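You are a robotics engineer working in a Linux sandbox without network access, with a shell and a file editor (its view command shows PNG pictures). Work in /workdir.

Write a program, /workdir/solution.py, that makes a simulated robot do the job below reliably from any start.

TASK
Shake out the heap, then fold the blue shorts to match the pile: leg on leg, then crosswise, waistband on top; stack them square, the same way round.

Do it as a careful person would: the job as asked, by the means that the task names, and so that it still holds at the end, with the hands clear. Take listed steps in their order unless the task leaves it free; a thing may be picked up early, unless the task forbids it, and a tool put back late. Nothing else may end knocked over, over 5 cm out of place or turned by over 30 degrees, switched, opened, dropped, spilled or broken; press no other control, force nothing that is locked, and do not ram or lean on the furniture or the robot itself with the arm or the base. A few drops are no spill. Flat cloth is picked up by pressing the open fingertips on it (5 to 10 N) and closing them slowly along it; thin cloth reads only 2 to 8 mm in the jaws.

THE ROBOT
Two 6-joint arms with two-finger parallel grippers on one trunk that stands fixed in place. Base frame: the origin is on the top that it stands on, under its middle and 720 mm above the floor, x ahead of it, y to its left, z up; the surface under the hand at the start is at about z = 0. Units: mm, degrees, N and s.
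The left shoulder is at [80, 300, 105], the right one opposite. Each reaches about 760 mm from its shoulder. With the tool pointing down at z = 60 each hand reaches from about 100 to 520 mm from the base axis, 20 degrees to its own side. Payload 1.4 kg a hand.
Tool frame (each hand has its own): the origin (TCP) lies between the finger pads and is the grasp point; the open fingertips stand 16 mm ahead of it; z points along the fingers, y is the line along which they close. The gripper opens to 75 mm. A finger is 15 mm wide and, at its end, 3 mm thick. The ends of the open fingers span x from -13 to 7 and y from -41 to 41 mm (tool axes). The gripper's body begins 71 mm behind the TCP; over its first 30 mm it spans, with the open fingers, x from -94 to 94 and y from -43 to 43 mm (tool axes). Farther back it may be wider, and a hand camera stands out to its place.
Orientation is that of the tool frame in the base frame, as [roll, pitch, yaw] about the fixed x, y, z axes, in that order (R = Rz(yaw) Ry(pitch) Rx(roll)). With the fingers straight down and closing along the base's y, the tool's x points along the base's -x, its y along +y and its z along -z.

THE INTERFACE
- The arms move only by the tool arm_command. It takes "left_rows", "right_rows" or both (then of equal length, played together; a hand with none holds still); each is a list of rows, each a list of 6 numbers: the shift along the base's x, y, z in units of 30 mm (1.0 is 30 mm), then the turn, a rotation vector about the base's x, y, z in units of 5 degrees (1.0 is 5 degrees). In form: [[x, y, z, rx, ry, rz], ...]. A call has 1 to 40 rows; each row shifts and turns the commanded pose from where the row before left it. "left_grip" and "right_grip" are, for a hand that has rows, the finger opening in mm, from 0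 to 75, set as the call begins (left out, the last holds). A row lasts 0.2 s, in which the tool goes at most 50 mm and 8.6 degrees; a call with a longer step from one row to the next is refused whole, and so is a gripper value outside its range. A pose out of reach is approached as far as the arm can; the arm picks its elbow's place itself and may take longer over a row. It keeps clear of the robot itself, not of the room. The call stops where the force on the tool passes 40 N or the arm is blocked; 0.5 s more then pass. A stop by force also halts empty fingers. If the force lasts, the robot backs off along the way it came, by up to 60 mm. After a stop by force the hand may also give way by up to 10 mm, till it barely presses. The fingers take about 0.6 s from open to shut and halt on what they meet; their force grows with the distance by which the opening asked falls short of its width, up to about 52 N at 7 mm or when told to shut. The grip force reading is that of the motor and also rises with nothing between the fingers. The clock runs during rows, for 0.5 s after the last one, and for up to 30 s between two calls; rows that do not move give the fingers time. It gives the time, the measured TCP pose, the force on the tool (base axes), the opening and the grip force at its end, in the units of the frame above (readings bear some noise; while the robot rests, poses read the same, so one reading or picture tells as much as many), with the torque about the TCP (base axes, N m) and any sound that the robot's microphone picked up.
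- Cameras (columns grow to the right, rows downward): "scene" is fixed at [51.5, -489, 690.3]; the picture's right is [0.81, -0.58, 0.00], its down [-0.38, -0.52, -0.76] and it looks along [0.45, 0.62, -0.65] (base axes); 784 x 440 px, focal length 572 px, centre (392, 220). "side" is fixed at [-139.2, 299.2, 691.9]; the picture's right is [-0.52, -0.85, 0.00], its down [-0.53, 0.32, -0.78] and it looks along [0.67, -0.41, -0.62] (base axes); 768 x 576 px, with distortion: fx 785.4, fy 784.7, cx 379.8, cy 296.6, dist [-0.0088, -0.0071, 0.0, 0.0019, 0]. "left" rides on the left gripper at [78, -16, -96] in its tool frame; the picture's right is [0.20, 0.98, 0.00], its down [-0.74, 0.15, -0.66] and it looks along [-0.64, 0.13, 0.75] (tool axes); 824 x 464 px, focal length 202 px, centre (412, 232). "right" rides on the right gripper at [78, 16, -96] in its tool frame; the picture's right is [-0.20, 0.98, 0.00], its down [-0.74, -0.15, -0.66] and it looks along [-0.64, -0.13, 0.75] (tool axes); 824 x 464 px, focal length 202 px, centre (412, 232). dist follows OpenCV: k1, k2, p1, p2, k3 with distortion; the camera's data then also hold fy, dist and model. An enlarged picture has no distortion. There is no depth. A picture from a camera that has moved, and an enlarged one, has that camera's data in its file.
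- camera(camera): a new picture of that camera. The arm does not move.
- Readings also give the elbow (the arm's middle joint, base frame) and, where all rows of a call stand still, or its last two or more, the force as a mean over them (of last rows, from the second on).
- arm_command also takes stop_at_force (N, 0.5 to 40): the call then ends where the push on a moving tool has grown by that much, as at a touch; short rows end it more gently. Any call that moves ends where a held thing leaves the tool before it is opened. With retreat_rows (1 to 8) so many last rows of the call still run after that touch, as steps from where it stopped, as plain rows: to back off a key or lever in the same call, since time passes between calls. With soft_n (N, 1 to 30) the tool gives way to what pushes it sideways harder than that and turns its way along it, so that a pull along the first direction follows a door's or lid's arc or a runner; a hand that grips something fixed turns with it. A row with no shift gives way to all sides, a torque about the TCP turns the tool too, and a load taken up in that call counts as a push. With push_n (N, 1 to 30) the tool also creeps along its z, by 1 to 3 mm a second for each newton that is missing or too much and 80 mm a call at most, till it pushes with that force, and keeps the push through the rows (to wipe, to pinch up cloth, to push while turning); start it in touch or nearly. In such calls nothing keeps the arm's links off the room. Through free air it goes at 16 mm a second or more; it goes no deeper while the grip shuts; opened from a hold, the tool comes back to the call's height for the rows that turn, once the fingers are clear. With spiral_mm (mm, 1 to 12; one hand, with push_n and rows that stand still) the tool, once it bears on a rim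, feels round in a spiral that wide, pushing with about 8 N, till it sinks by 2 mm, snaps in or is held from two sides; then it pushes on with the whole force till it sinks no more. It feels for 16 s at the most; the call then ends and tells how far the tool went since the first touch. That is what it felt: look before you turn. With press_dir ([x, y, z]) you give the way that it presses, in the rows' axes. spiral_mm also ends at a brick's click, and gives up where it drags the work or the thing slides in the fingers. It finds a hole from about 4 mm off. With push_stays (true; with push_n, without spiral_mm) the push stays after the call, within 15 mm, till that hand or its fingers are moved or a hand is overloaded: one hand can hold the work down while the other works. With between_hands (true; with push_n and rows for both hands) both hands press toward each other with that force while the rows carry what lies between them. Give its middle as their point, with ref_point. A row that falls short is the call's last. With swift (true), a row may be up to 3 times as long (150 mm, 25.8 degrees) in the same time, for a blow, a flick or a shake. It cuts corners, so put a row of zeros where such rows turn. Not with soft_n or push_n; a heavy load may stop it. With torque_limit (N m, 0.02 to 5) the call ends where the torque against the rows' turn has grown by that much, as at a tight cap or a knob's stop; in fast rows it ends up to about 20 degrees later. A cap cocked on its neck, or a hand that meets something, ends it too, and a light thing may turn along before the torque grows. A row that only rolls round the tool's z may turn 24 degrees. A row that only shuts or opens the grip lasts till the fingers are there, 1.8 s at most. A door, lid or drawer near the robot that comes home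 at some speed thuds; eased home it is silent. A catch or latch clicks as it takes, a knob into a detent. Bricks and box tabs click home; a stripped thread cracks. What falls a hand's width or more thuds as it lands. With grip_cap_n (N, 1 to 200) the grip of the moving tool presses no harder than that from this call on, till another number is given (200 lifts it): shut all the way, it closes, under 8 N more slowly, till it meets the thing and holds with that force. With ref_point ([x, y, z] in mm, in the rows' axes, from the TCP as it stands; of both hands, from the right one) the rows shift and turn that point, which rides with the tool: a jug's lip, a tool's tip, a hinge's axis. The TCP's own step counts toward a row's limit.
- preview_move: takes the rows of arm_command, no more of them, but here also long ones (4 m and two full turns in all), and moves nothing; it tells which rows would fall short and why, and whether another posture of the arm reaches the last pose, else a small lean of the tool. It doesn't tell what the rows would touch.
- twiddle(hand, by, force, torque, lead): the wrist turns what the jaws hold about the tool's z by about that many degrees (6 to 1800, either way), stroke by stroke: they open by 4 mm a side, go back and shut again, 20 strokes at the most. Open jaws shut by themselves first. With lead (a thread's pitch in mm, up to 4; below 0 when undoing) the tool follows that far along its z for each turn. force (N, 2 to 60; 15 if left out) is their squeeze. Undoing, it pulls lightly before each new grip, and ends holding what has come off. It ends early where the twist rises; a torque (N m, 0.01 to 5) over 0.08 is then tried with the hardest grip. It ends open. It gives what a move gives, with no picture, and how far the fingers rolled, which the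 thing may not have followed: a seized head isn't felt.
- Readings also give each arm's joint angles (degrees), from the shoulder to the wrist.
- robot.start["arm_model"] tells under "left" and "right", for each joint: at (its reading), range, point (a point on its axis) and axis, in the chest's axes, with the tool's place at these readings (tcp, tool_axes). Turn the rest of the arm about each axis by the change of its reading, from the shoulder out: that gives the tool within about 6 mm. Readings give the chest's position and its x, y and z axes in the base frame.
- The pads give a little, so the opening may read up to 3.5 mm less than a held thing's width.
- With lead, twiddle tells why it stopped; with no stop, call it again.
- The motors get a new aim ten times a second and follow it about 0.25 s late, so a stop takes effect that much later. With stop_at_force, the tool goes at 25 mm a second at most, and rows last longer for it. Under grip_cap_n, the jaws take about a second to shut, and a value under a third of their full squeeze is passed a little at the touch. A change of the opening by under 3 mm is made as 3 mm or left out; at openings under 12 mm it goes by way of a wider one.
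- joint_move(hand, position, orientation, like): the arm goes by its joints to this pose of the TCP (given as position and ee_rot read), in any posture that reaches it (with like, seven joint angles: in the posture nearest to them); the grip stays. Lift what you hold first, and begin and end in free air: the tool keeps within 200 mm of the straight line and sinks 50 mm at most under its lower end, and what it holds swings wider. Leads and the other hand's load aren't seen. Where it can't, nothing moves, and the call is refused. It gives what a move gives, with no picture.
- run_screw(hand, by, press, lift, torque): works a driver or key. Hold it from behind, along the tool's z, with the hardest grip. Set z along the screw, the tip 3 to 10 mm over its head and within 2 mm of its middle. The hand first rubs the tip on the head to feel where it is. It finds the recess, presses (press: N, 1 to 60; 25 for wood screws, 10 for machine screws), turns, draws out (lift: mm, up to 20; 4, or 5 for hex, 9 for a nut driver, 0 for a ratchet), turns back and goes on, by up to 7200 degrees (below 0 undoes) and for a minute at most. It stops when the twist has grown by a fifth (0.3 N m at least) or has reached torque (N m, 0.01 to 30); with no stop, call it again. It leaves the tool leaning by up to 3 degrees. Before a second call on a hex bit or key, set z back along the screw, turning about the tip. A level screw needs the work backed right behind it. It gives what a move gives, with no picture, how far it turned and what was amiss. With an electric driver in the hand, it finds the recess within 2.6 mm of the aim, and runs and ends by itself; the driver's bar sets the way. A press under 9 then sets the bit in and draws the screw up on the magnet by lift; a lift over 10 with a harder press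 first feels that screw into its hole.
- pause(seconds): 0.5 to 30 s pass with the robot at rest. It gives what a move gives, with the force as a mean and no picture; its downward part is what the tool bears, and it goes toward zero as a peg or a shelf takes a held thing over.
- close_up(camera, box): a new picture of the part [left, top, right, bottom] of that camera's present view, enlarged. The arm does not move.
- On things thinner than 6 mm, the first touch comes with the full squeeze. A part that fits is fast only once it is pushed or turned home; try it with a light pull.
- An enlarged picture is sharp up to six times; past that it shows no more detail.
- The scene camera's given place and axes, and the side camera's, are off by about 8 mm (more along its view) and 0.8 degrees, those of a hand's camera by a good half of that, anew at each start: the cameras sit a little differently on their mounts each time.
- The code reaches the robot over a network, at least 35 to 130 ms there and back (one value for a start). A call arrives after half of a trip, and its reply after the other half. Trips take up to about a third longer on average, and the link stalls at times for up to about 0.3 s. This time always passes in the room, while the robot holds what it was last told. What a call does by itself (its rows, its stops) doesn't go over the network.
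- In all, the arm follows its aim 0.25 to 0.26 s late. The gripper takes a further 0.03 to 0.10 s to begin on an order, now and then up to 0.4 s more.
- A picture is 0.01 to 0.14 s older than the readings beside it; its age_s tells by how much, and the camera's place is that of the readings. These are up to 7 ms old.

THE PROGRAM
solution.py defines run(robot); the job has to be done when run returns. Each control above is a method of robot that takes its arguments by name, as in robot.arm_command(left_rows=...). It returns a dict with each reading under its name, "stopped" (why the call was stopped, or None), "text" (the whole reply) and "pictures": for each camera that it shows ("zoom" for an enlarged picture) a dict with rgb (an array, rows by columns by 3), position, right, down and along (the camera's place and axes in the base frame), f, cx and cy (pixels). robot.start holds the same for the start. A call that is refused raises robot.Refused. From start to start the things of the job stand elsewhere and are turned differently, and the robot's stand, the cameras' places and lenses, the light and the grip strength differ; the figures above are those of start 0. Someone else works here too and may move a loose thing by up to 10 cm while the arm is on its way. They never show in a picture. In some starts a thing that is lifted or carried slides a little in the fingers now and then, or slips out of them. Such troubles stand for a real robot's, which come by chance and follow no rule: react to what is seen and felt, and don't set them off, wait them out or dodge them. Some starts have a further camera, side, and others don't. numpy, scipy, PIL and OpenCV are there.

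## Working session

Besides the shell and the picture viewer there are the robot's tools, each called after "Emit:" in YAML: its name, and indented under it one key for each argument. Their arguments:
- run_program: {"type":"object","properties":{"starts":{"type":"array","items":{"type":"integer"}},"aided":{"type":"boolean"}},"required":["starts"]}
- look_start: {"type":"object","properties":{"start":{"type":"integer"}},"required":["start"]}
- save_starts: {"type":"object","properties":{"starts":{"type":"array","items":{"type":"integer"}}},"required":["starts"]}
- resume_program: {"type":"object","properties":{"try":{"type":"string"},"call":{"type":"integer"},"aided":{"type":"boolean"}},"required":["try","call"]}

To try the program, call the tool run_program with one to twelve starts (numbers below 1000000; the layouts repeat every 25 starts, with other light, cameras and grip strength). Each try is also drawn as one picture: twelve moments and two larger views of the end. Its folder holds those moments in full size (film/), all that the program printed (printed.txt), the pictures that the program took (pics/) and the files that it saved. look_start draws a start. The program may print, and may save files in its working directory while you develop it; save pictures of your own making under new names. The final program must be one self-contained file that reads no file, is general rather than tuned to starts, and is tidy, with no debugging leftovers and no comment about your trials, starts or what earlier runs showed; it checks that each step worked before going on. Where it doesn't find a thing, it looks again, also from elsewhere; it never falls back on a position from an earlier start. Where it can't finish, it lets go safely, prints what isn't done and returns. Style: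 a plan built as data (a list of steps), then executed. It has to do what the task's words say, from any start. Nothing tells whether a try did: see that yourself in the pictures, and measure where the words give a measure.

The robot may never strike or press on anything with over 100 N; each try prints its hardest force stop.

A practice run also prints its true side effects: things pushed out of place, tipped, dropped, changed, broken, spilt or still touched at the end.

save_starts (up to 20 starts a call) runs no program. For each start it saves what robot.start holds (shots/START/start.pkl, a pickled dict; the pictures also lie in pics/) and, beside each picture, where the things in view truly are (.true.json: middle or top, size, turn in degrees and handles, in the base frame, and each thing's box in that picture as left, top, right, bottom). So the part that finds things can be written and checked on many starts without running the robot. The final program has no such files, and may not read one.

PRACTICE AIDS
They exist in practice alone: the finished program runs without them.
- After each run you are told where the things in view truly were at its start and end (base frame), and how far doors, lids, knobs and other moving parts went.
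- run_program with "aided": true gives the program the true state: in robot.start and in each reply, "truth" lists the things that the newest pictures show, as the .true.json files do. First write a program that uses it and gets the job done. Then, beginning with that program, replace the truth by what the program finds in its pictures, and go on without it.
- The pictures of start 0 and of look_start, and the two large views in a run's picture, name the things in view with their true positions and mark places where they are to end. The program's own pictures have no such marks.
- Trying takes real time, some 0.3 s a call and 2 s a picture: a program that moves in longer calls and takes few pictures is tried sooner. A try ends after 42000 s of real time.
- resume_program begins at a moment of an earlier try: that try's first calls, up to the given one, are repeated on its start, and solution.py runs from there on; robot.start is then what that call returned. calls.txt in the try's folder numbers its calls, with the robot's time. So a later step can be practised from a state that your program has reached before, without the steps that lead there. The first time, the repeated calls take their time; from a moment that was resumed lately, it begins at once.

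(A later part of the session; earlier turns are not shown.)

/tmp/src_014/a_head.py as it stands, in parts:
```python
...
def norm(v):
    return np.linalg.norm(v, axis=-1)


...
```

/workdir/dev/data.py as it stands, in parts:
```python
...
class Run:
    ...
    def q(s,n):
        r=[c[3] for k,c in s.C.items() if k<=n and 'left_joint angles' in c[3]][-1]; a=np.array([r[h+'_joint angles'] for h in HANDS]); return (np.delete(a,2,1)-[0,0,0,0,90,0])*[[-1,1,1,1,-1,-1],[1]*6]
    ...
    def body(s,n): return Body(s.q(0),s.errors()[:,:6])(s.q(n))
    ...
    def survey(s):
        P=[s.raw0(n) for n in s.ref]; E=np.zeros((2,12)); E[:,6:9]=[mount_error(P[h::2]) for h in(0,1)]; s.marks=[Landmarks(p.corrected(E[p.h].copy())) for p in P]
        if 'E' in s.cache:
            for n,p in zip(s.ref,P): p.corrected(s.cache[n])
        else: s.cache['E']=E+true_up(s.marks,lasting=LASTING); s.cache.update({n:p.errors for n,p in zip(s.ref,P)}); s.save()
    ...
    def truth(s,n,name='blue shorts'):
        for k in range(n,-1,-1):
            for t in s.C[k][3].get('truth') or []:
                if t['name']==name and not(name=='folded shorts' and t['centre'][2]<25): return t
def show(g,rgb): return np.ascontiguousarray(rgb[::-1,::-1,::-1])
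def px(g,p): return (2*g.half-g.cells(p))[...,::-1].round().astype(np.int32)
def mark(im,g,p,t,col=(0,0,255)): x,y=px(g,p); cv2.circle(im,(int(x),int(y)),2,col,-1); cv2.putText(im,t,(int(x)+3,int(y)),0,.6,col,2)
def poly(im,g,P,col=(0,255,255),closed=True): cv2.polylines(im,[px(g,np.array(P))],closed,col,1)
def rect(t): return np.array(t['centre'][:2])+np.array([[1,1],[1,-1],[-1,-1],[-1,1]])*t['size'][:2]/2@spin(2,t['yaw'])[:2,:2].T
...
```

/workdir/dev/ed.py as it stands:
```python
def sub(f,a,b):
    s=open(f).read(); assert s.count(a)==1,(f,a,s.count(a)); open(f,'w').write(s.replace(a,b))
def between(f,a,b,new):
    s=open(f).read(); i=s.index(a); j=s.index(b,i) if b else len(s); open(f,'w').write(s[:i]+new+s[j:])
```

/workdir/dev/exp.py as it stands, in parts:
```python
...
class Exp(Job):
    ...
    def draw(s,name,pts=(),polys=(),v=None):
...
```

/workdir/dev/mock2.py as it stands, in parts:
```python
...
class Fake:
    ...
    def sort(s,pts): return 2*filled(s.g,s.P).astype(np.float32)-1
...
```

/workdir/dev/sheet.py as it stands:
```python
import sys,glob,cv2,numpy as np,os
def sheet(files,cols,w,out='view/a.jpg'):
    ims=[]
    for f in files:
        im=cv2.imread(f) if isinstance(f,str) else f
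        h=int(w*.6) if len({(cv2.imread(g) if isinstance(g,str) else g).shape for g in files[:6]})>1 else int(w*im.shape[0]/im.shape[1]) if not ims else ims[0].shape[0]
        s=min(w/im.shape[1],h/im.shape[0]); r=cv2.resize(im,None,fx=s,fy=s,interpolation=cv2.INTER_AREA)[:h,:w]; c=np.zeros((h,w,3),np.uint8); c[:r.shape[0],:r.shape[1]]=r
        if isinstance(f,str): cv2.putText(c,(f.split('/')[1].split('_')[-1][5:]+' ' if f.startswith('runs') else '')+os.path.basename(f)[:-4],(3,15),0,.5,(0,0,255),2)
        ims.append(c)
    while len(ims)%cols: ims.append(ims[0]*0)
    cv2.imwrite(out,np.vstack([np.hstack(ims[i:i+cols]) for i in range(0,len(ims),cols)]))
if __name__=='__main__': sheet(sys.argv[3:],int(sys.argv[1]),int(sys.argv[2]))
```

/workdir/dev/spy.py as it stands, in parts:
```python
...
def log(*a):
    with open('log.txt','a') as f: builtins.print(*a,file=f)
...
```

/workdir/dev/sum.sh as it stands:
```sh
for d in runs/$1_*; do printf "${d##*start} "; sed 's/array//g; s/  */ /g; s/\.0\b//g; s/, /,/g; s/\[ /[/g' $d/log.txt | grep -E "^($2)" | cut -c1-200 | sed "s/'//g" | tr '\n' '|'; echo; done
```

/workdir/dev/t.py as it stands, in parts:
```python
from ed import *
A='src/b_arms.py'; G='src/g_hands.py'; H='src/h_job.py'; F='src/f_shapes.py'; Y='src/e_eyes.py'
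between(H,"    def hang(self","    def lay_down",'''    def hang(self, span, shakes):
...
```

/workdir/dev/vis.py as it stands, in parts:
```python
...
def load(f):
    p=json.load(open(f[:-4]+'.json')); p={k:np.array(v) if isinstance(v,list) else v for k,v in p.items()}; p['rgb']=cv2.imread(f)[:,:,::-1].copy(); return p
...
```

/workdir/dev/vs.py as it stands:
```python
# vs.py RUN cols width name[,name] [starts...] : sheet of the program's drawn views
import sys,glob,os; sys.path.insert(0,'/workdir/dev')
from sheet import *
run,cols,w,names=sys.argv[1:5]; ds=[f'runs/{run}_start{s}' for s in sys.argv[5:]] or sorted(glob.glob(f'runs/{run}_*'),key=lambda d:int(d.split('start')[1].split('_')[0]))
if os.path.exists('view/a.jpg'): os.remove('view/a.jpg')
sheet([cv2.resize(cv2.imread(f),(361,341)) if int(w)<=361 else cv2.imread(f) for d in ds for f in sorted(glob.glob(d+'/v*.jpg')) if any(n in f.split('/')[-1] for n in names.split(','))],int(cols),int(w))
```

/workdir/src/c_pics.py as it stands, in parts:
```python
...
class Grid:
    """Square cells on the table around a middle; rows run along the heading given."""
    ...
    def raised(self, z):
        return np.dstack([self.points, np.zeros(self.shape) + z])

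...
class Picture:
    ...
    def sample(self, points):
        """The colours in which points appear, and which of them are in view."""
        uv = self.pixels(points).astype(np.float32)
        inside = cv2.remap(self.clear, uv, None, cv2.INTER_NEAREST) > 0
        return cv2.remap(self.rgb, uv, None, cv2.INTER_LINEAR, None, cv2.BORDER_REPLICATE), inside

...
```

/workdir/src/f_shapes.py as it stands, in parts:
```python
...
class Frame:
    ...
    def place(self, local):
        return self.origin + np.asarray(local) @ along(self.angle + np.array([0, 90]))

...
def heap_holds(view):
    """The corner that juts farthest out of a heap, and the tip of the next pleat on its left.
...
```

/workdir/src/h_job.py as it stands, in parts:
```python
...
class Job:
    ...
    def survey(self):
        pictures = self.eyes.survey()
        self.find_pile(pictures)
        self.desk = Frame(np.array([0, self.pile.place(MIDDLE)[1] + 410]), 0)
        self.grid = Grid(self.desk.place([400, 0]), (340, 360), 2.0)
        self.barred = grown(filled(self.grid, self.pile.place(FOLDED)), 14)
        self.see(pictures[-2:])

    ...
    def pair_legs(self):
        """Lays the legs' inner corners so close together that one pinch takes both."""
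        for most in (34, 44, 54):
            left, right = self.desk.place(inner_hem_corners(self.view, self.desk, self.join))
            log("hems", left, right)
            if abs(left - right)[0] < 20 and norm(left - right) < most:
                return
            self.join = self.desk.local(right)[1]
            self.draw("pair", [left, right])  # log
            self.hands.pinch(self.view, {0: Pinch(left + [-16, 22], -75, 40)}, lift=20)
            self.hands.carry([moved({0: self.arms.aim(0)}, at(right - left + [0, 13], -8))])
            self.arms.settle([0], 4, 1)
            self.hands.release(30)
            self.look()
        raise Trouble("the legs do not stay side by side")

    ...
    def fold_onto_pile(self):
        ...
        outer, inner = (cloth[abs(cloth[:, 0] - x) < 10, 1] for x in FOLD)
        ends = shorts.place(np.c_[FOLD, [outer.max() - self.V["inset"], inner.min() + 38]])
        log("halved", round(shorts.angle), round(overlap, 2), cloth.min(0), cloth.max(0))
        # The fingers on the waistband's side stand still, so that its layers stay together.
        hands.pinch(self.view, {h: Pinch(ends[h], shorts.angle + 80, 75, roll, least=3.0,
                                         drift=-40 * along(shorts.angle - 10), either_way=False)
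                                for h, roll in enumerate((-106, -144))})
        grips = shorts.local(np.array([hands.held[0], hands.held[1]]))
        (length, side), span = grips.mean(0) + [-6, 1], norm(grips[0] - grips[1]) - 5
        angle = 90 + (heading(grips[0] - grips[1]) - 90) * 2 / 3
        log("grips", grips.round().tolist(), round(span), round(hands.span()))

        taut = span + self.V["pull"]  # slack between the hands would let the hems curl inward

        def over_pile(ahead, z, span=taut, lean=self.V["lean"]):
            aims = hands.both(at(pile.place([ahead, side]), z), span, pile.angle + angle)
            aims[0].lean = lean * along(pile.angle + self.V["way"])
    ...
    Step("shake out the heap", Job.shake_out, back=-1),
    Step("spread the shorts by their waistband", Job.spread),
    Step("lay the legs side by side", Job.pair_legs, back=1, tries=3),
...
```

Emit:
resume_program:
  try: "030_start258"
  call: 105
  aided: true

```text
start 258: the program ran to its end; ended at 230 s after 25 calls; force stops 0; side effects: none; picture: runs/031_start258/film.png
truly, at the start (base frame, mm): blue shorts middle [417.0, 89.0, 34.0], its own corners (two of the hem, then the upper outer ends) [[463.0, 81.0, 1.0], [446.0, 210.0, 1.0], [342.0, 202.0, 5.0], [325.0, 53.0, 2.0]], the middle of its top edge [391.0, 163.0, 1.0], 18% lying open; folded shorts middle [443.0, -360.0, 34.0], turned 95.0 degrees; folded shorts middle [462.0, -360.0, 18.0], turned 93.0 degrees; clothes board middle [448.0, -363.0, 5.0], turned 94.0 degrees
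truly, at the end (base frame, mm): blue shorts middle [453.0, -368.0, 54.0], its own corners (two of the hem, then the upper outer ends) [[357.0, -223.0, 45.0], [407.0, -254.0, 44.0], [309.0, -352.0, 59.0], [328.0, -302.0, 57.0]], the middle of its top edge [316.0, -482.0, 43.0], 28% lying open; folded shorts middle [443.0, -360.0, 34.0], turned 95.0 degrees; table gas stove middle [80.0, -720.0, 50.0], turned -90.0 degrees; folded shorts middle [462.0, -360.0, 18.0], turned 93.0 degrees; clothes board middle [448.0, -363.0, 5.0], turned 94.0 degrees; clay pot middle [450.0, -780.0, 43.0], turned 90.0 degrees
```

```bash
cd /workdir && echo "dict(pull=50,inset=31,lean=2,way=30)" > V.txt
```

```text
(no output)
```

Emit:
resume_program:
  try: "030_start258"
  call: 105
  aided: true

```text
start 258: the program ran to its end; ended at 229 s after 25 calls; force stops 0; side effects: none; picture: runs/032_start258/film.png
truly, at the start (base frame, mm): blue shorts middle [417.0, 89.0, 34.0], its own corners (two of the hem, then the upper outer ends) [[463.0, 81.0, 1.0], [446.0, 210.0, 1.0], [342.0, 202.0, 5.0], [325.0, 53.0, 2.0]], the middle of its top edge [391.0, 163.0, 1.0], 18% lying open; folded shorts middle [443.0, -360.0, 34.0], turned 95.0 degrees; folded shorts middle [462.0, -360.0, 18.0], turned 93.0 degrees; clothes board middle [448.0, -363.0, 5.0], turned 94.0 degrees
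truly, at the end (base frame, mm): blue shorts middle [454.0, -366.0, 53.0], its own corners (two of the hem, then the upper outer ends) [[365.0, -214.0, 49.0], [427.0, -245.0, 43.0], [311.0, -347.0, 68.0], [315.0, -316.0, 51.0]], the middle of its top edge [315.0, -489.0, 44.0], 29% lying open; folded shorts middle [443.0, -360.0, 34.0], turned 95.0 degrees; table gas stove middle [80.0, -720.0, 50.0], turned -90.0 degrees; folded shorts middle [462.0, -360.0, 18.0], turned 93.0 degrees; clothes board middle [448.0, -363.0, 5.0], turned 94.0 degrees; clay pot middle [450.0, -780.0, 43.0], turned 90.0 degrees
```

```bash
cd /workdir; ls runs | tail -3; cat dev/res.sh
```

```text
030_start261
031_start258
032_start258
D=$(ls -d runs/$1_*); date; sed 's/array//g; s/  */ /g; s/\.0\b//g' $D/log.txt | grep -E "^(TRY|grips|hang|placed|let|TROUBLE|span|halved|state)" | cut -c1-220
```

```bash
cd /workdir && cat > dev/ends.py <<'E'
import sys,glob; sys.path.insert(0,'/workdir/dev')
from sheet import *
sheet([cv2.imread(f) for r in sys.argv[1:] for f in sorted(glob.glob(f'runs/{r}_*/v*end.jpg'))],4,400)
E
for r in 031 032; do sh dev/sum.sh $r "TRY|span|grips|placed|end|TROUBLE"; grep "camera scene" runs/$r*/log.txt | cut -c1-200; tail -2 runs/$r*/log.txt | head -1 | cut -c1-40; done; grep "camera scene" runs/030_start258/log.txt | tail -1 | cut -c1-200; python3 dev/ends.py 031 032; uptime; ps aux --sort=-%cpu | head -4 | cut -c1-150
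```

```text
258 TRY 7 {0: (3,75,5.2,([-2.1,14.1,4.5])),1: (3,75,6.8,([6.6,30.5,8.9]))}|grips [[252,255],[228,47]] 204 210|span 205 [-57. 38. 30. 60. 3. -115.] [77. 40. -48.]|placed 10 [[241,251],[225,51]] [69. 67.]|end [[59,292,45],[106,258,44],[1,167,59],[24,216,57],[-2,37,43]] quad [[264,276],[59,302],[-5,27],[254,18]] 87|
#15 t=None real=349 cpu=0.00 camera scene ([[362, -241, 106], [385, -271, 147], [253, -335, 83], [313, -303, 81], [255, -468, 84]], 0.1, 332.0)
#25 t=None real=608 cpu=0.99 close_up ri
258 TRY 7 {0: (3,75,5.8,([5.1,17.2,7.4])),1: (3,75,8.7,([5.2,30.4,8.5]))}|grips [[250,247],[228,46]] 197 199|span 202 [-70. 40. 30. 57. -37. -115.] [68. 72. -12.]|placed 10 [[240,242],[224,51]] [72. 69.]|end [[67,301,49],[127,265,43],[4,172,68],[10,203,51],[-3,30,44]] quad [[274,276],[67,302],[-5,28],[253,19]] 88|
#15 t=None real=383 cpu=0.00 camera scene ([[368, -252, 114], [391, -279, 168], [265, -357, 80], [319, -325, 78], [278, -496, 88]], 0.1, 339.0)
#25 t=None real=646 cpu=0.78 close_up ri
#121 t=None real=4138 cpu=0.00 camera scene ([[392, -301, 136], [411, -313, 187], [270, -337, 88], [330, -310, 96], [258, -471, 94]], 0.1, 342.0)
 10:12:17 up 1 day,  4:38,  0 users,  load average: 0.03, 0.02, 0.00
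USER       PID %CPU %MEM    VSZ   RSS TTY      STAT START   TIME COMMAND
root         1  0.4  0.3  66704 14296 ?        S<Ll  2026   8:03 /process_api --firecracker-init --addr 0.0.0.0:2024 --max-ws-buffer-size 32768 --bloc
root     16298  0.2  0.0      0     0 ?        I    09:13   0:09 [kdamond.0]
```

View /workdir/view/a.jpg

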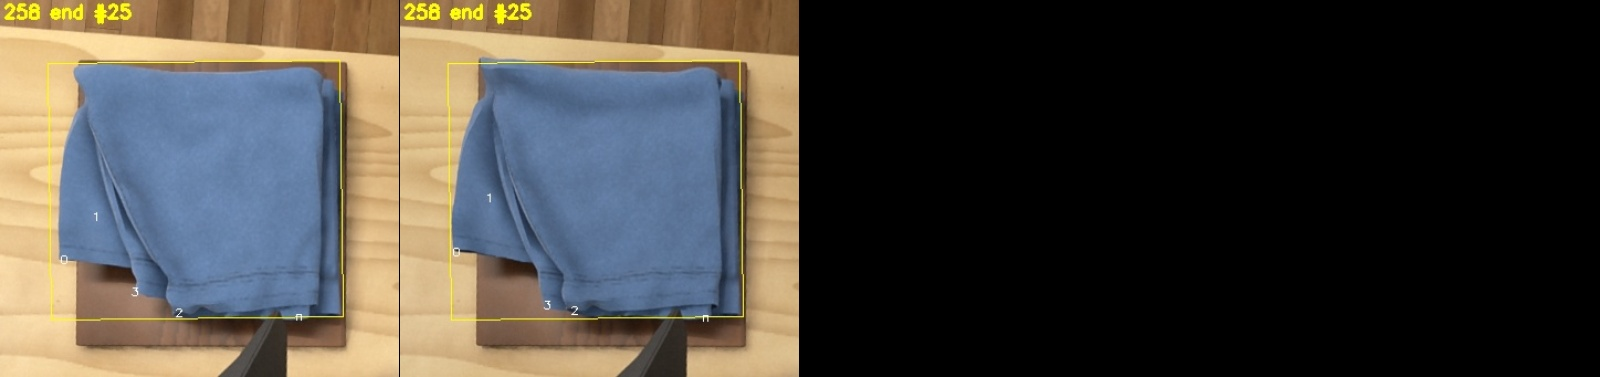

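```bash
cd /workdir && cat > /tmp/a.py <<'E'
import sys; sys.path.insert(0,'/workdir/dev')
from data import *; from sheet import *
R=Run('030',253); R.survey(); T=[t for n in range(0,14) for t in R.C[n][3].get('truth') or []]; seen={}
for t in T: seen[t['name'],t['centre'][2]>25]=t
for k,t in seen.items():
    if 'shorts' in k[0] or 'board' in k[0]: print({a:b for a,b in t.items() if a not in('box','own_corners','corners')})
t=seen['folded shorts',True]; g=Grid(t['centre'],200,.75,t['yaw']-90); ims=[]
for z,u,i in ((42,t,1),(42,t,3),(10,seen['clothes board',False],1)):
    im=show(g,R.marks[i].picture.sample(g.raised(z))[0]); poly(im,g,rect(u)); ims.append(im)
sheet(ims,3,533)
E
python3 /tmp/a.py
```

```text
{'name': 'blue shorts', 'centre': [431.0, 189.0, 34.0], 'top_z': 115.0, 'lies_open': 0.18, 'neck': [396.0, 259.0, 1.0]}
{'name': 'folded shorts', 'centre': [391.0, -302.0, 34.0], 'size': [317.0, 278.0, 16.0], 'yaw': 87.0, 'tilt': 0, 'foot_top_z': [26.0, 42.0]}
{'name': 'folded shorts', 'centre': [411.0, -306.0, 18.0], 'size': [317.0, 278.0, 16.0], 'yaw': 84.0, 'tilt': 0, 'foot_top_z': [7.0, 28.0]}
{'name': 'clothes board', 'centre': [395.0, -306.0, 5.0], 'size': [330.0, 350.0, 10.0], 'yaw': 85.0, 'tilt': 0, 'foot_top_z': [0.0, 10.0]}
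```

View /workdir/view/a.jpg

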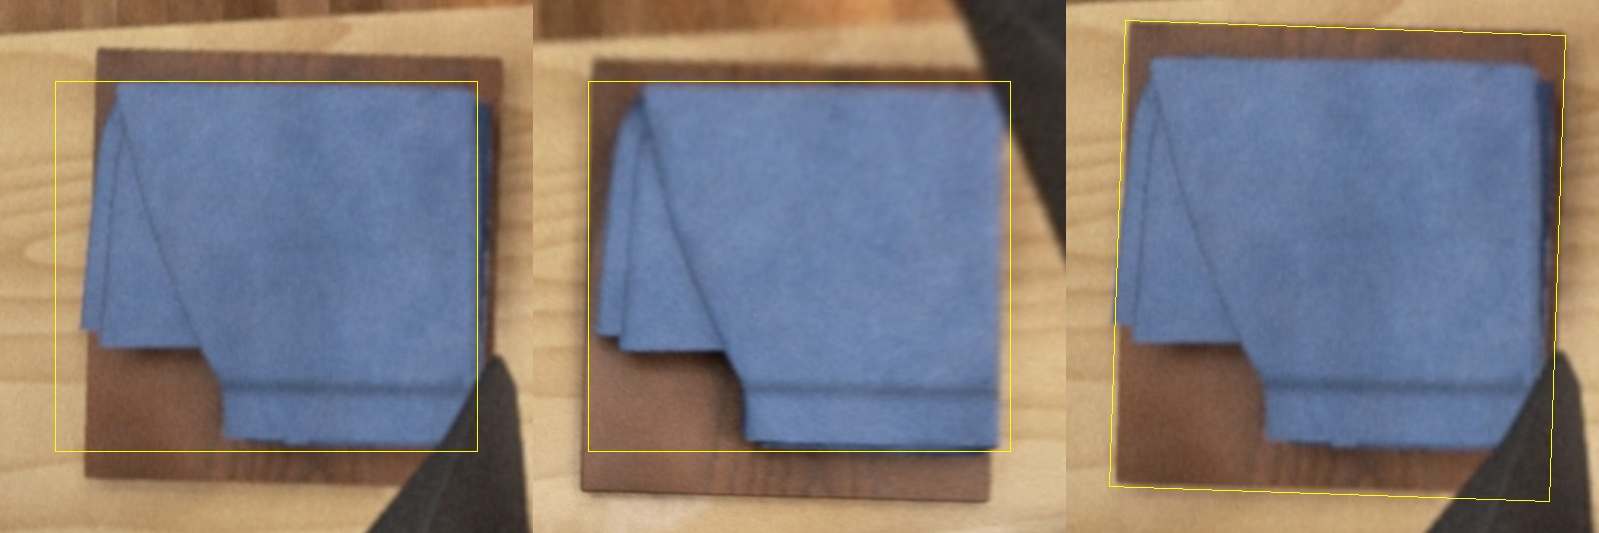

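```bash
cd /workdir && cat > /tmp/a.py <<'E'
import sys,json; sys.path.insert(0,'/workdir/dev')
from data import *; from sheet import *
ims=[]
for n in (13,22):
    S=pickle.load(open(f'shots/{n}/start.pkl','rb')); g=Grid((200,-100),(600,750),2.0); acc=np.zeros(g.shape+(3,),np.uint8)
    for c in ('left','right','side','scene'):
        if c not in S['pictures']: continue
        p=S['pictures'][c]; s=(g.raised(0)-p['position'])@np.array([p['right'],p['down'],p['along']]).T; uv=np.float32([p['cx'],p['cy']]+p['f']*s[...,:2]/np.maximum(s[...,2:],1e-2)); rgb=np.ascontiguousarray(p['rgb'])
        ok=cv2.remap(np.ones(rgb.shape[:2],np.uint8),uv,None,0)>0; acc[ok]=cv2.remap(rgb,uv,None,1)[ok]
    im=show(g,acc); T={}
    for f in glob.glob(f'shots/{n}/pics/*.true.json'):
        for t in json.load(open(f))['things']: T[t['name'],t['centre'][2]]=t
    for t in T.values():
        print(n,t['name'],t['centre'],t.get('size'),t.get('yaw'))
        if 'size' in t and 'yaw' in t: poly(im,g,rect(t))
    for b in [*BASES,[0,0,0]]: mark(im,g,np.array(b),'')
    for x in range(-200,801,200):
        for y in range(-800,601,200): cv2.circle(im,tuple(int(v) for v in px(g,np.array([x,y]))),2,(0,255,0),-1)
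    ims.append(im)
sheet(ims,2,751)
E
python3 /tmp/a.py; ls -d runs/*start13 runs/*start22 runs/*start38 runs/*start1[134][38] runs/*start[12]22 runs/*start213 2>/dev/null; grep -l . runs/*start22/log.txt
```

```text
13 blue shorts [255.0, 246.0, 34.0] None None
13 folded shorts [510.0, -101.0, 34.0] [317.0, 278.0, 16.0] 138.0
13 folded shorts [522.0, -87.0, 18.0] [317.0, 278.0, 16.0] 136.0
13 clothes board [515.0, -100.0, 5.0] [330.0, 350.0, 10.0] 137.0
13 table gas stove [566.0, -665.0, 50.0] [340.0, 270.0, 100.0] -45.0
22 blue shorts [293.0, -215.0, 34.0] None None
runs/004_start13
runs/004_start22
runs/014_start118
runs/015_start148
runs/029_start22
runs/029_start22/log.txt
```

View /workdir/view/a.jpg

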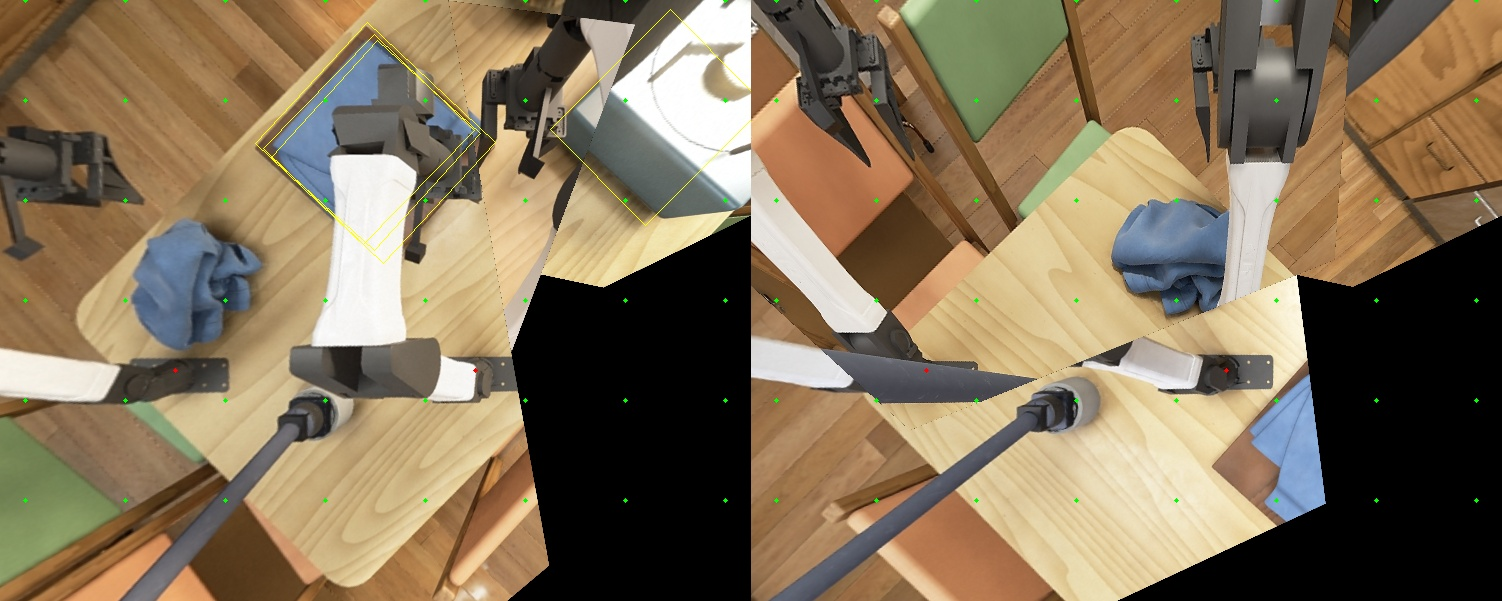

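```bash
cd /workdir && grep -H "^TROUBLE" runs/0{17,18,19,20,24,27,30}_*/log.txt | grep -v "stack square" | sed 's/runs\///; s/_start/ /; s/\/log.txt:TROUBLE//; s/the shorts by their waistband//' | cut -c1-130 | uniq -c; for r in 017 018 019 020 024 027 030; do printf "$r:$(ls -d runs/${r}_* | wc -l) "; done; python3 dev/vs.py 030 6 266 MI,half
```

```text
      1 019 150 the jaws did not catch all of the cloth
      2 019 151 the cloth is out of reach
      1 019 162 the arms were stopped (stopped in row 4 (right hand): the arm was blocked; the commanded pose is now the measured one)
      1 019 168 the cloth no longer lies where it was seen
      1 019 171 the jaws did not catch all of the cloth
      1 019 171 the waistband does not show
      1 020 175 lay the legs side by side the jaws did not catch all of the cloth
      1 020 176 spread  the hands did not hold the two ends of the waistband
      1 020 177 spread  the jaws did not catch all of the cloth
      1 020 190 fold crosswise onto the pile the jaws did not catch all of the cloth
      1 020 194 fold crosswise onto the pile the jaws did not catch all of the cloth
      1 024 202 shake out the heap the jaws did not catch all of the cloth
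      4 024 204 spread  the cloth no longer lies where it was seen
      4 024 206 spread  the hands did not hold the two ends of the waistband
      1 024 216 shake out the heap a hand did not get to the cloth
      1 024 216 shake out the heap the jaws did not catch all of the cloth
      1 024 216 spread  the jaws did not catch all of the cloth
      1 024 216 spread  the arms were stopped (stopped in row 8 (left hand): the force on the tool passed its limit at 45 N (the readings 
      1 024 216 spread  the hands did not hold the two ends of the waistband
      1 024 216 fold leg on leg the legs do not lie on each other
      1 024 216 spread  the cloth is out of reach
      1 027 201 spread  the hands held only a part of the waistband
      3 027 212 fold leg on leg a hand did not get to the cloth
      2 027 217 fold leg on leg the jaws did not catch all of the cloth
      1 027 219 spread  the arms were stopped (stopped in row 4 (left hand): the held thing left the tool; the commanded pose is now the m
      1 027 219 spread  the hands held only a part of the waistband
      1 027 219 fold leg on leg the legs do not lie on each other
      2 027 219 spread  the cloth is out of reach
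      1 027 221 fold leg on leg the jaws did not catch all of the cloth
      1 030 254 fold leg on leg the legs do not lie on each other
      4 030 254 spread  the waistband does not show
017:1 018:1 019:12 020:12 024:12 027:12 030:12 
```

View /workdir/view/a.jpg

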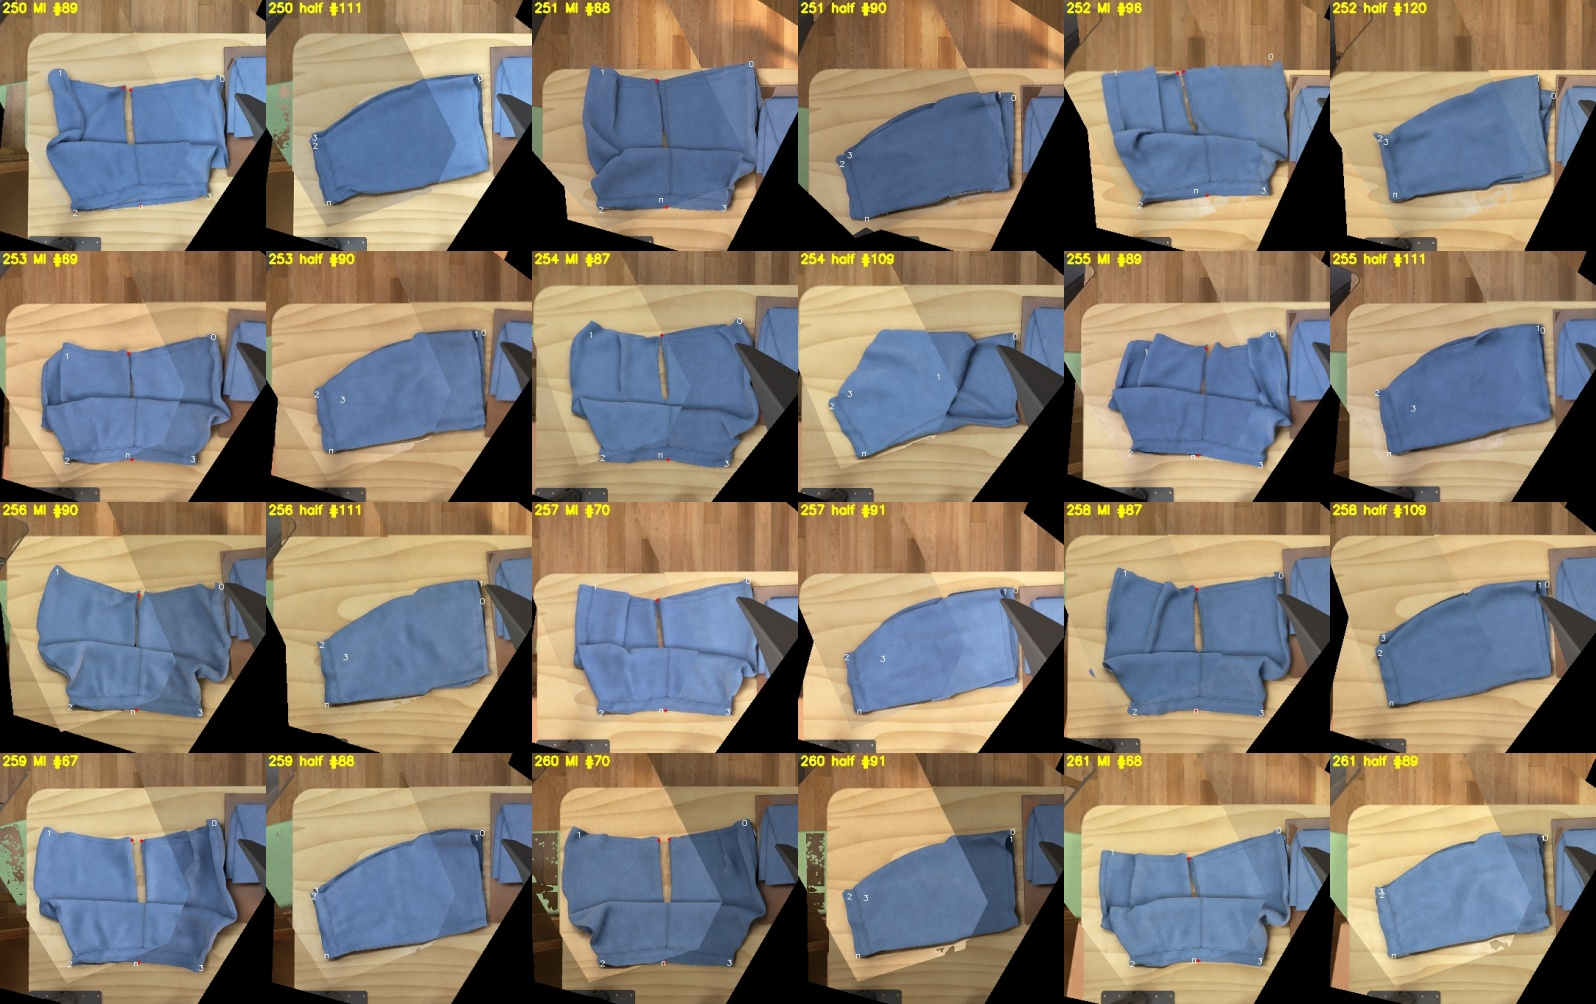

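```bash
cd /workdir && cat > dev/ipinch.py <<'E'
import sys,re; sys.path.insert(0,'/workdir/dev')
from data import *
out=[]
for run in sys.argv[1:]:
  for d in sorted(glob.glob(f'/workdir/runs/{run}_*')):
    R=Run(run,int(d.split('start')[1])); n=0
    for l in open(d+'/log.txt'):
        if l[0]=='#': n=int(l.split()[0][1:])
        if l.startswith('hems'): H=np.array(re.findall(r'-?[\d.]+',l),float); gap=H[1]-H[3]
        if l.startswith('TRY') and re.search(r'1: \(2\.\d+, 75',l):
            k=max(k for k in range(n+1) if R.C[k][1]=='arm_command' and R.C[k][3]['right_grip_width']>70); t,A,_=R.body(k); t2,A2,_=R.body(n); y=A[1,:,1]*np.sign(A[1,1,1]); y2=A2[1,:,1]*np.sign(A2[1,1,1]); c=R.C[k][3]
            w=min(R.C[j][3].get('right_grip_width',99) for j in range(n,n+3))
            out.append((w,f"{run} {R.start} w{w}/{R.C[n][3]['right_gripper_force']:.0f} gap{gap:.0f} slant {57*y[2]:.1f}>{57*y2[2]:.1f} lean {57*A[1,0,2]:.0f} F{c['right_wrist_force'][2]:.0f} Mx{c['right_moment'][0]:.1f} dy{(t2-t)[1,1]:.0f} z{t[1,2]:.0f} r{R.q(k)[1,5]:.0f}"))
out.sort()
for o in out[:22]+out[22::3]: print(o[1])
print(len(out))
E
python3 dev/ipinch.py 020 024 027 030
```

```text
027 217 w0.0/37 gap29 slant 1.0>-3.5 lean 37 F18 Mx-0.6 dy-25 z5 r34
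027 217 w0.0/39 gap29 slant -0.7>-2.2 lean 35 F16 Mx0.3 dy-6 z7 r34
027 217 w0.0/39 gap29 slant 0.7>-3.0 lean 37 F15 Mx-0.5 dy-19 z6 r35
027 217 w2.2/51 gap29 slant 1.3>4.9 lean 35 F19 Mx0.6 dy19 z5 r30
027 217 w2.2/51 gap29 slant 1.6>3.4 lean 34 F13 Mx0.1 dy11 z8 r29
027 217 w2.5/12 gap29 slant 1.4>3.0 lean 35 F10 Mx0.2 dy8 z10 r30
027 221 w2.6/53 gap33 slant 0.9>0.9 lean 34 F12 Mx-0.0 dy-1 z5 r41
020 184 w2.7/58 gap0 slant 0.7>1.2 lean 32 F12 Mx0.1 dy2 z6 r33
027 221 w2.7/53 gap33 slant 0.7>0.7 lean 34 F16 Mx-0.2 dy0 z3 r41
027 221 w2.7/53 gap33 slant 0.7>1.1 lean 33 F8 Mx0.1 dy3 z7 r39
024 207 w3.0/53 gap19 slant 0.2>0.7 lean 12 F8 Mx0.2 dy2 z3 r33
024 218 w3.1/57 gap24 slant 0.3>1.4 lean 36 F11 Mx0.1 dy3 z7 r31
030 254 w3.1/7 gap0 slant 0.4>0.6 lean 20 F13 Mx0.0 dy-1 z5 r32
020 194 w3.2/50 gap18 slant -3.0>-1.8 lean 19 F6 Mx0.2 dy5 z6 r37
024 216 w3.2/55 gap0 slant 1.0>3.6 lean 37 F13 Mx0.4 dy15 z10 r34
027 215 w3.2/56 gap22 slant -0.1>0.2 lean 10 F11 Mx0.1 dy-1 z3 r-115
020 180 w3.4/54 gap14 slant -0.0>-0.4 lean 23 F11 Mx-0.3 dy-4 z5 r31
020 192 w3.4/51 gap16 slant 1.1>1.5 lean 35 F11 Mx0.0 dy2 z7 r32
024 202 w3.4/58 gap16 slant 0.9>1.6 lean 31 F15 Mx-0.1 dy3 z8 r42
024 200 w3.5/6 gap21 slant 1.2>1.5 lean 30 F11 Mx-0.2 dy1 z6 r35
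024 210 w3.5/52 gap17 slant 0.1>0.1 lean 32 F13 Mx-0.1 dy0 z6 r44
024 214 w3.5/60 gap20 slant 0.7>1.6 lean 25 F11 Mx0.3 dy3 z6 r35
027 219 w3.5/27 gap0 slant -0.4>-2.0 lean -6 F12 Mx-0.5 dy-9 z4 r-115
020 177 w3.6/58 gap13 slant 0.1>0.9 lean 13 F12 Mx0.4 dy3 z5 r-113
027 217 w3.6/51 gap22 slant 0.5>0.9 lean 32 F9 Mx0.2 dy4 z8 r33
030 251 w3.6/51 gap0 slant 1.4>1.8 lean 31 F11 Mx-0.3 dy-3 z8 r13
020 195 w3.8/58 gap20 slant 0.7>1.6 lean 33 F12 Mx-0.2 dy-2 z6 r14
020 176 w4.0/51 gap18 slant 0.4>1.0 lean 33 F14 Mx-0.2 dy2 z7 r36
030 256 w4.1/56 gap0 slant -0.2>-0.7 lean 17 F11 Mx-0.1 dy-5 z6 r40
020 175 w4.3/52 gap0 slant 0.5>0.9 lean 24 F13 Mx0.0 dy1 z9 r40
030 250 w4.3/11 gap19 slant 0.8>1.0 lean 33 F11 Mx0.2 dy1 z9 r39
030 258 w4.6/10 gap0 slant 0.5>0.7 lean 19 F14 Mx-0.1 dy-0 z4 r34
027 209 w6.3/24 gap0 slant 0.4>-0.0 lean 27 F14 Mx-0.1 dy-1 z7 r38
54
```

```bash
cd /workdir && python3 - <<'E'
import sys; sys.path.insert(0,'dev')
from ed import *
f='src/h_job.py'
sub(f,"self.desk = Frame(np.array([0, self.pile.place(MIDDLE)[1] + 410]), 0)","self.desk = Frame(np.array([0, np.clip(self.pile.place(MIDDLE)[1] + 410, -40, 175)]), 0)")
sub(f,"for most in (34, 44, 54):","for most in (25, 27, 32, 40):")
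sub(f,"right - left + [0, 13]","right - left + [0, 9]")
sub(f,"grips.mean(0) + [-6, 1]","grips.mean(0) + [-6, -5]")
E
cat > solution.py <<'E'
import sys; sys.path.insert(0,'/workdir/dev')
from exp import *
def run(robot):
    j=Exp(robot); j.survey()
    (corner, outward), (pleat, forth) = heap_holds(j.view); j.draw("heap", [corner, pleat]); log('holds',corner,outward,pleat,forth)
E
```

```text
(no output)
```

Emit:
run_program:
  starts: [263,272]
  aided: true

```text
start 263: the program ran to its end; ended at 13 s after 14 calls; force stops 0; side effects: none; picture: runs/033_start263/film.png
truly, at the start (base frame, mm): blue shorts middle [255.0, 246.0, 34.0], its own corners (two of the hem, then the upper outer ends) [[297.0, 265.0, 1.0], [210.0, 362.0, 1.0], [129.0, 297.0, 5.0], [199.0, 165.0, 2.0]], the middle of its top edge [192.0, 292.0, 1.0], 18% lying open; folded shorts middle [510.0, -101.0, 34.0], turned 138.0 degrees; folded shorts middle [522.0, -87.0, 18.0], turned 136.0 degrees; clothes board middle [515.0, -100.0, 5.0], turned 137.0 degrees; table gas stove middle [566.0, -665.0, 50.0], turned -45.0 degrees
truly, at the end (base frame, mm): blue shorts middle [255.0, 246.0, 34.0], its own corners (two of the hem, then the upper outer ends) [[297.0, 265.0, 1.0], [210.0, 362.0, 1.0], [129.0, 297.0, 5.0], [199.0, 165.0, 2.0]], the middle of its top edge [192.0, 292.0, 1.0], 18% lying open; folded shorts middle [510.0, -101.0, 34.0], turned 138.0 degrees
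truly, parts that move: table gas stove knob turns from 0 (shut) to 150 (open) degrees: 0 at the start, 0 to 0 on the way, 0 at the end

start 272: the program crashed; ended at 11 s after 12 calls; force stops 0; side effects: none; picture: runs/033_start272/film.png
truly, at the start (base frame, mm): blue shorts middle [293.0, -215.0, 34.0], its own corners (two of the hem, then the upper outer ends) [[322.0, -252.0, 1.0], [396.0, -144.0, 1.0], [313.0, -81.0, 5.0], [201.0, -181.0, 2.0]], the middle of its top edge [324.0, -143.0, 1.0], 18% lying open
truly, at the end (base frame, mm): blue shorts middle [293.0, -215.0, 34.0], its own corners (two of the hem, then the upper outer ends) [[322.0, -252.0, 1.0], [396.0, -144.0, 1.0], [313.0, -81.0, 5.0], [201.0, -181.0, 2.0]], the middle of its top edge [324.0, -143.0, 1.0], 18% lying open
Traceback (most recent call last):
  File "solution.py", line 4, in run
    j=Exp(robot); j.survey()
                  ~~~~~~~~^^
  File "/workdir/src/h_job.py", line 38, in survey
    self.find_pile(pictures)
    ~~~~~~~~~~~~~~^^^^^^^^^^
  File "/workdir/src/h_job.py", line 32, in find_pile
    raise Trouble("the pile is not in view")
core.Trouble: the pile is not in view
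```

```bash
cd /workdir; sh dev/sum.sh 033 "pile|holds"; cat > /tmp/a.py <<'E'
import sys; sys.path.insert(0,'/workdir/dev')
from data import *; from sheet import *
ims=[]
for s in (263,272):
    R=Run('033',s); R.survey(); g=Grid((200,-130),(520,700),1.75); P=[m.picture for m in R.marks]
    for p in P: cv2.fillPoly(p.clear,[GRIPPER_OUTLINE],0)
    A=[p.sample(g.raised(0)) for p in P]; w=np.array([ok/(300+norm(g.points-p.place[:2])) for p,(c,ok) in zip(P,A)]); im=show(g,np.choose(w.argmax(0)[...,None],[c for c,ok in A])*(w.max(0)>0)[...,None])
    t=R.truth(99 if 0 else max(R.C))
    for i,p in enumerate(t['own_corners']+[t['neck']]): mark(im,g,np.array(p),'0123n'[i])
    for x in range(-200,801,200):
        for y in range(-800,601,200): cv2.circle(im,tuple(int(v) for v in px(g,np.array([x,y]))),2,(0,255,0),-1)
    ims.append(im)
sheet(ims,2,801)
E
python3 /tmp/a.py
```

```text
263 pile Frame(origin=([536.1,-301.6]),angle=np.float64(53.16467773427604)) 0.8073276966436075|holds [206.2 152.8] [-0.7 -0.7] [154.4 208.8] [-0.9 -0.3]|
272 pile Frame(origin=([374.1,-334.6]),angle=np.float64(82.87618411192943)) 0.47889525794684734|Traceback (most recent call last):
  File "/tmp/a.py", line 5, in <module>
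    R=Run('033',s); R.survey(); g=Grid((200,-130),(520,700),1.75); P=[m.picture for m in R.marks]
  File "/workdir/dev/data.py", line 7, in __init__
    s.shots=[n for n,c in s.C.items() if c[1]=='camera' and c[2]['camera'] in HANDS]; s.zooms=[n for n,c in s.C.items() if c[1]=='close_up']; s.ref=[k for k in s.shots if k<s.zooms[0]]
                                                                                                                                                                             ~~~~~~~^^^
IndexError: list index out of range
```

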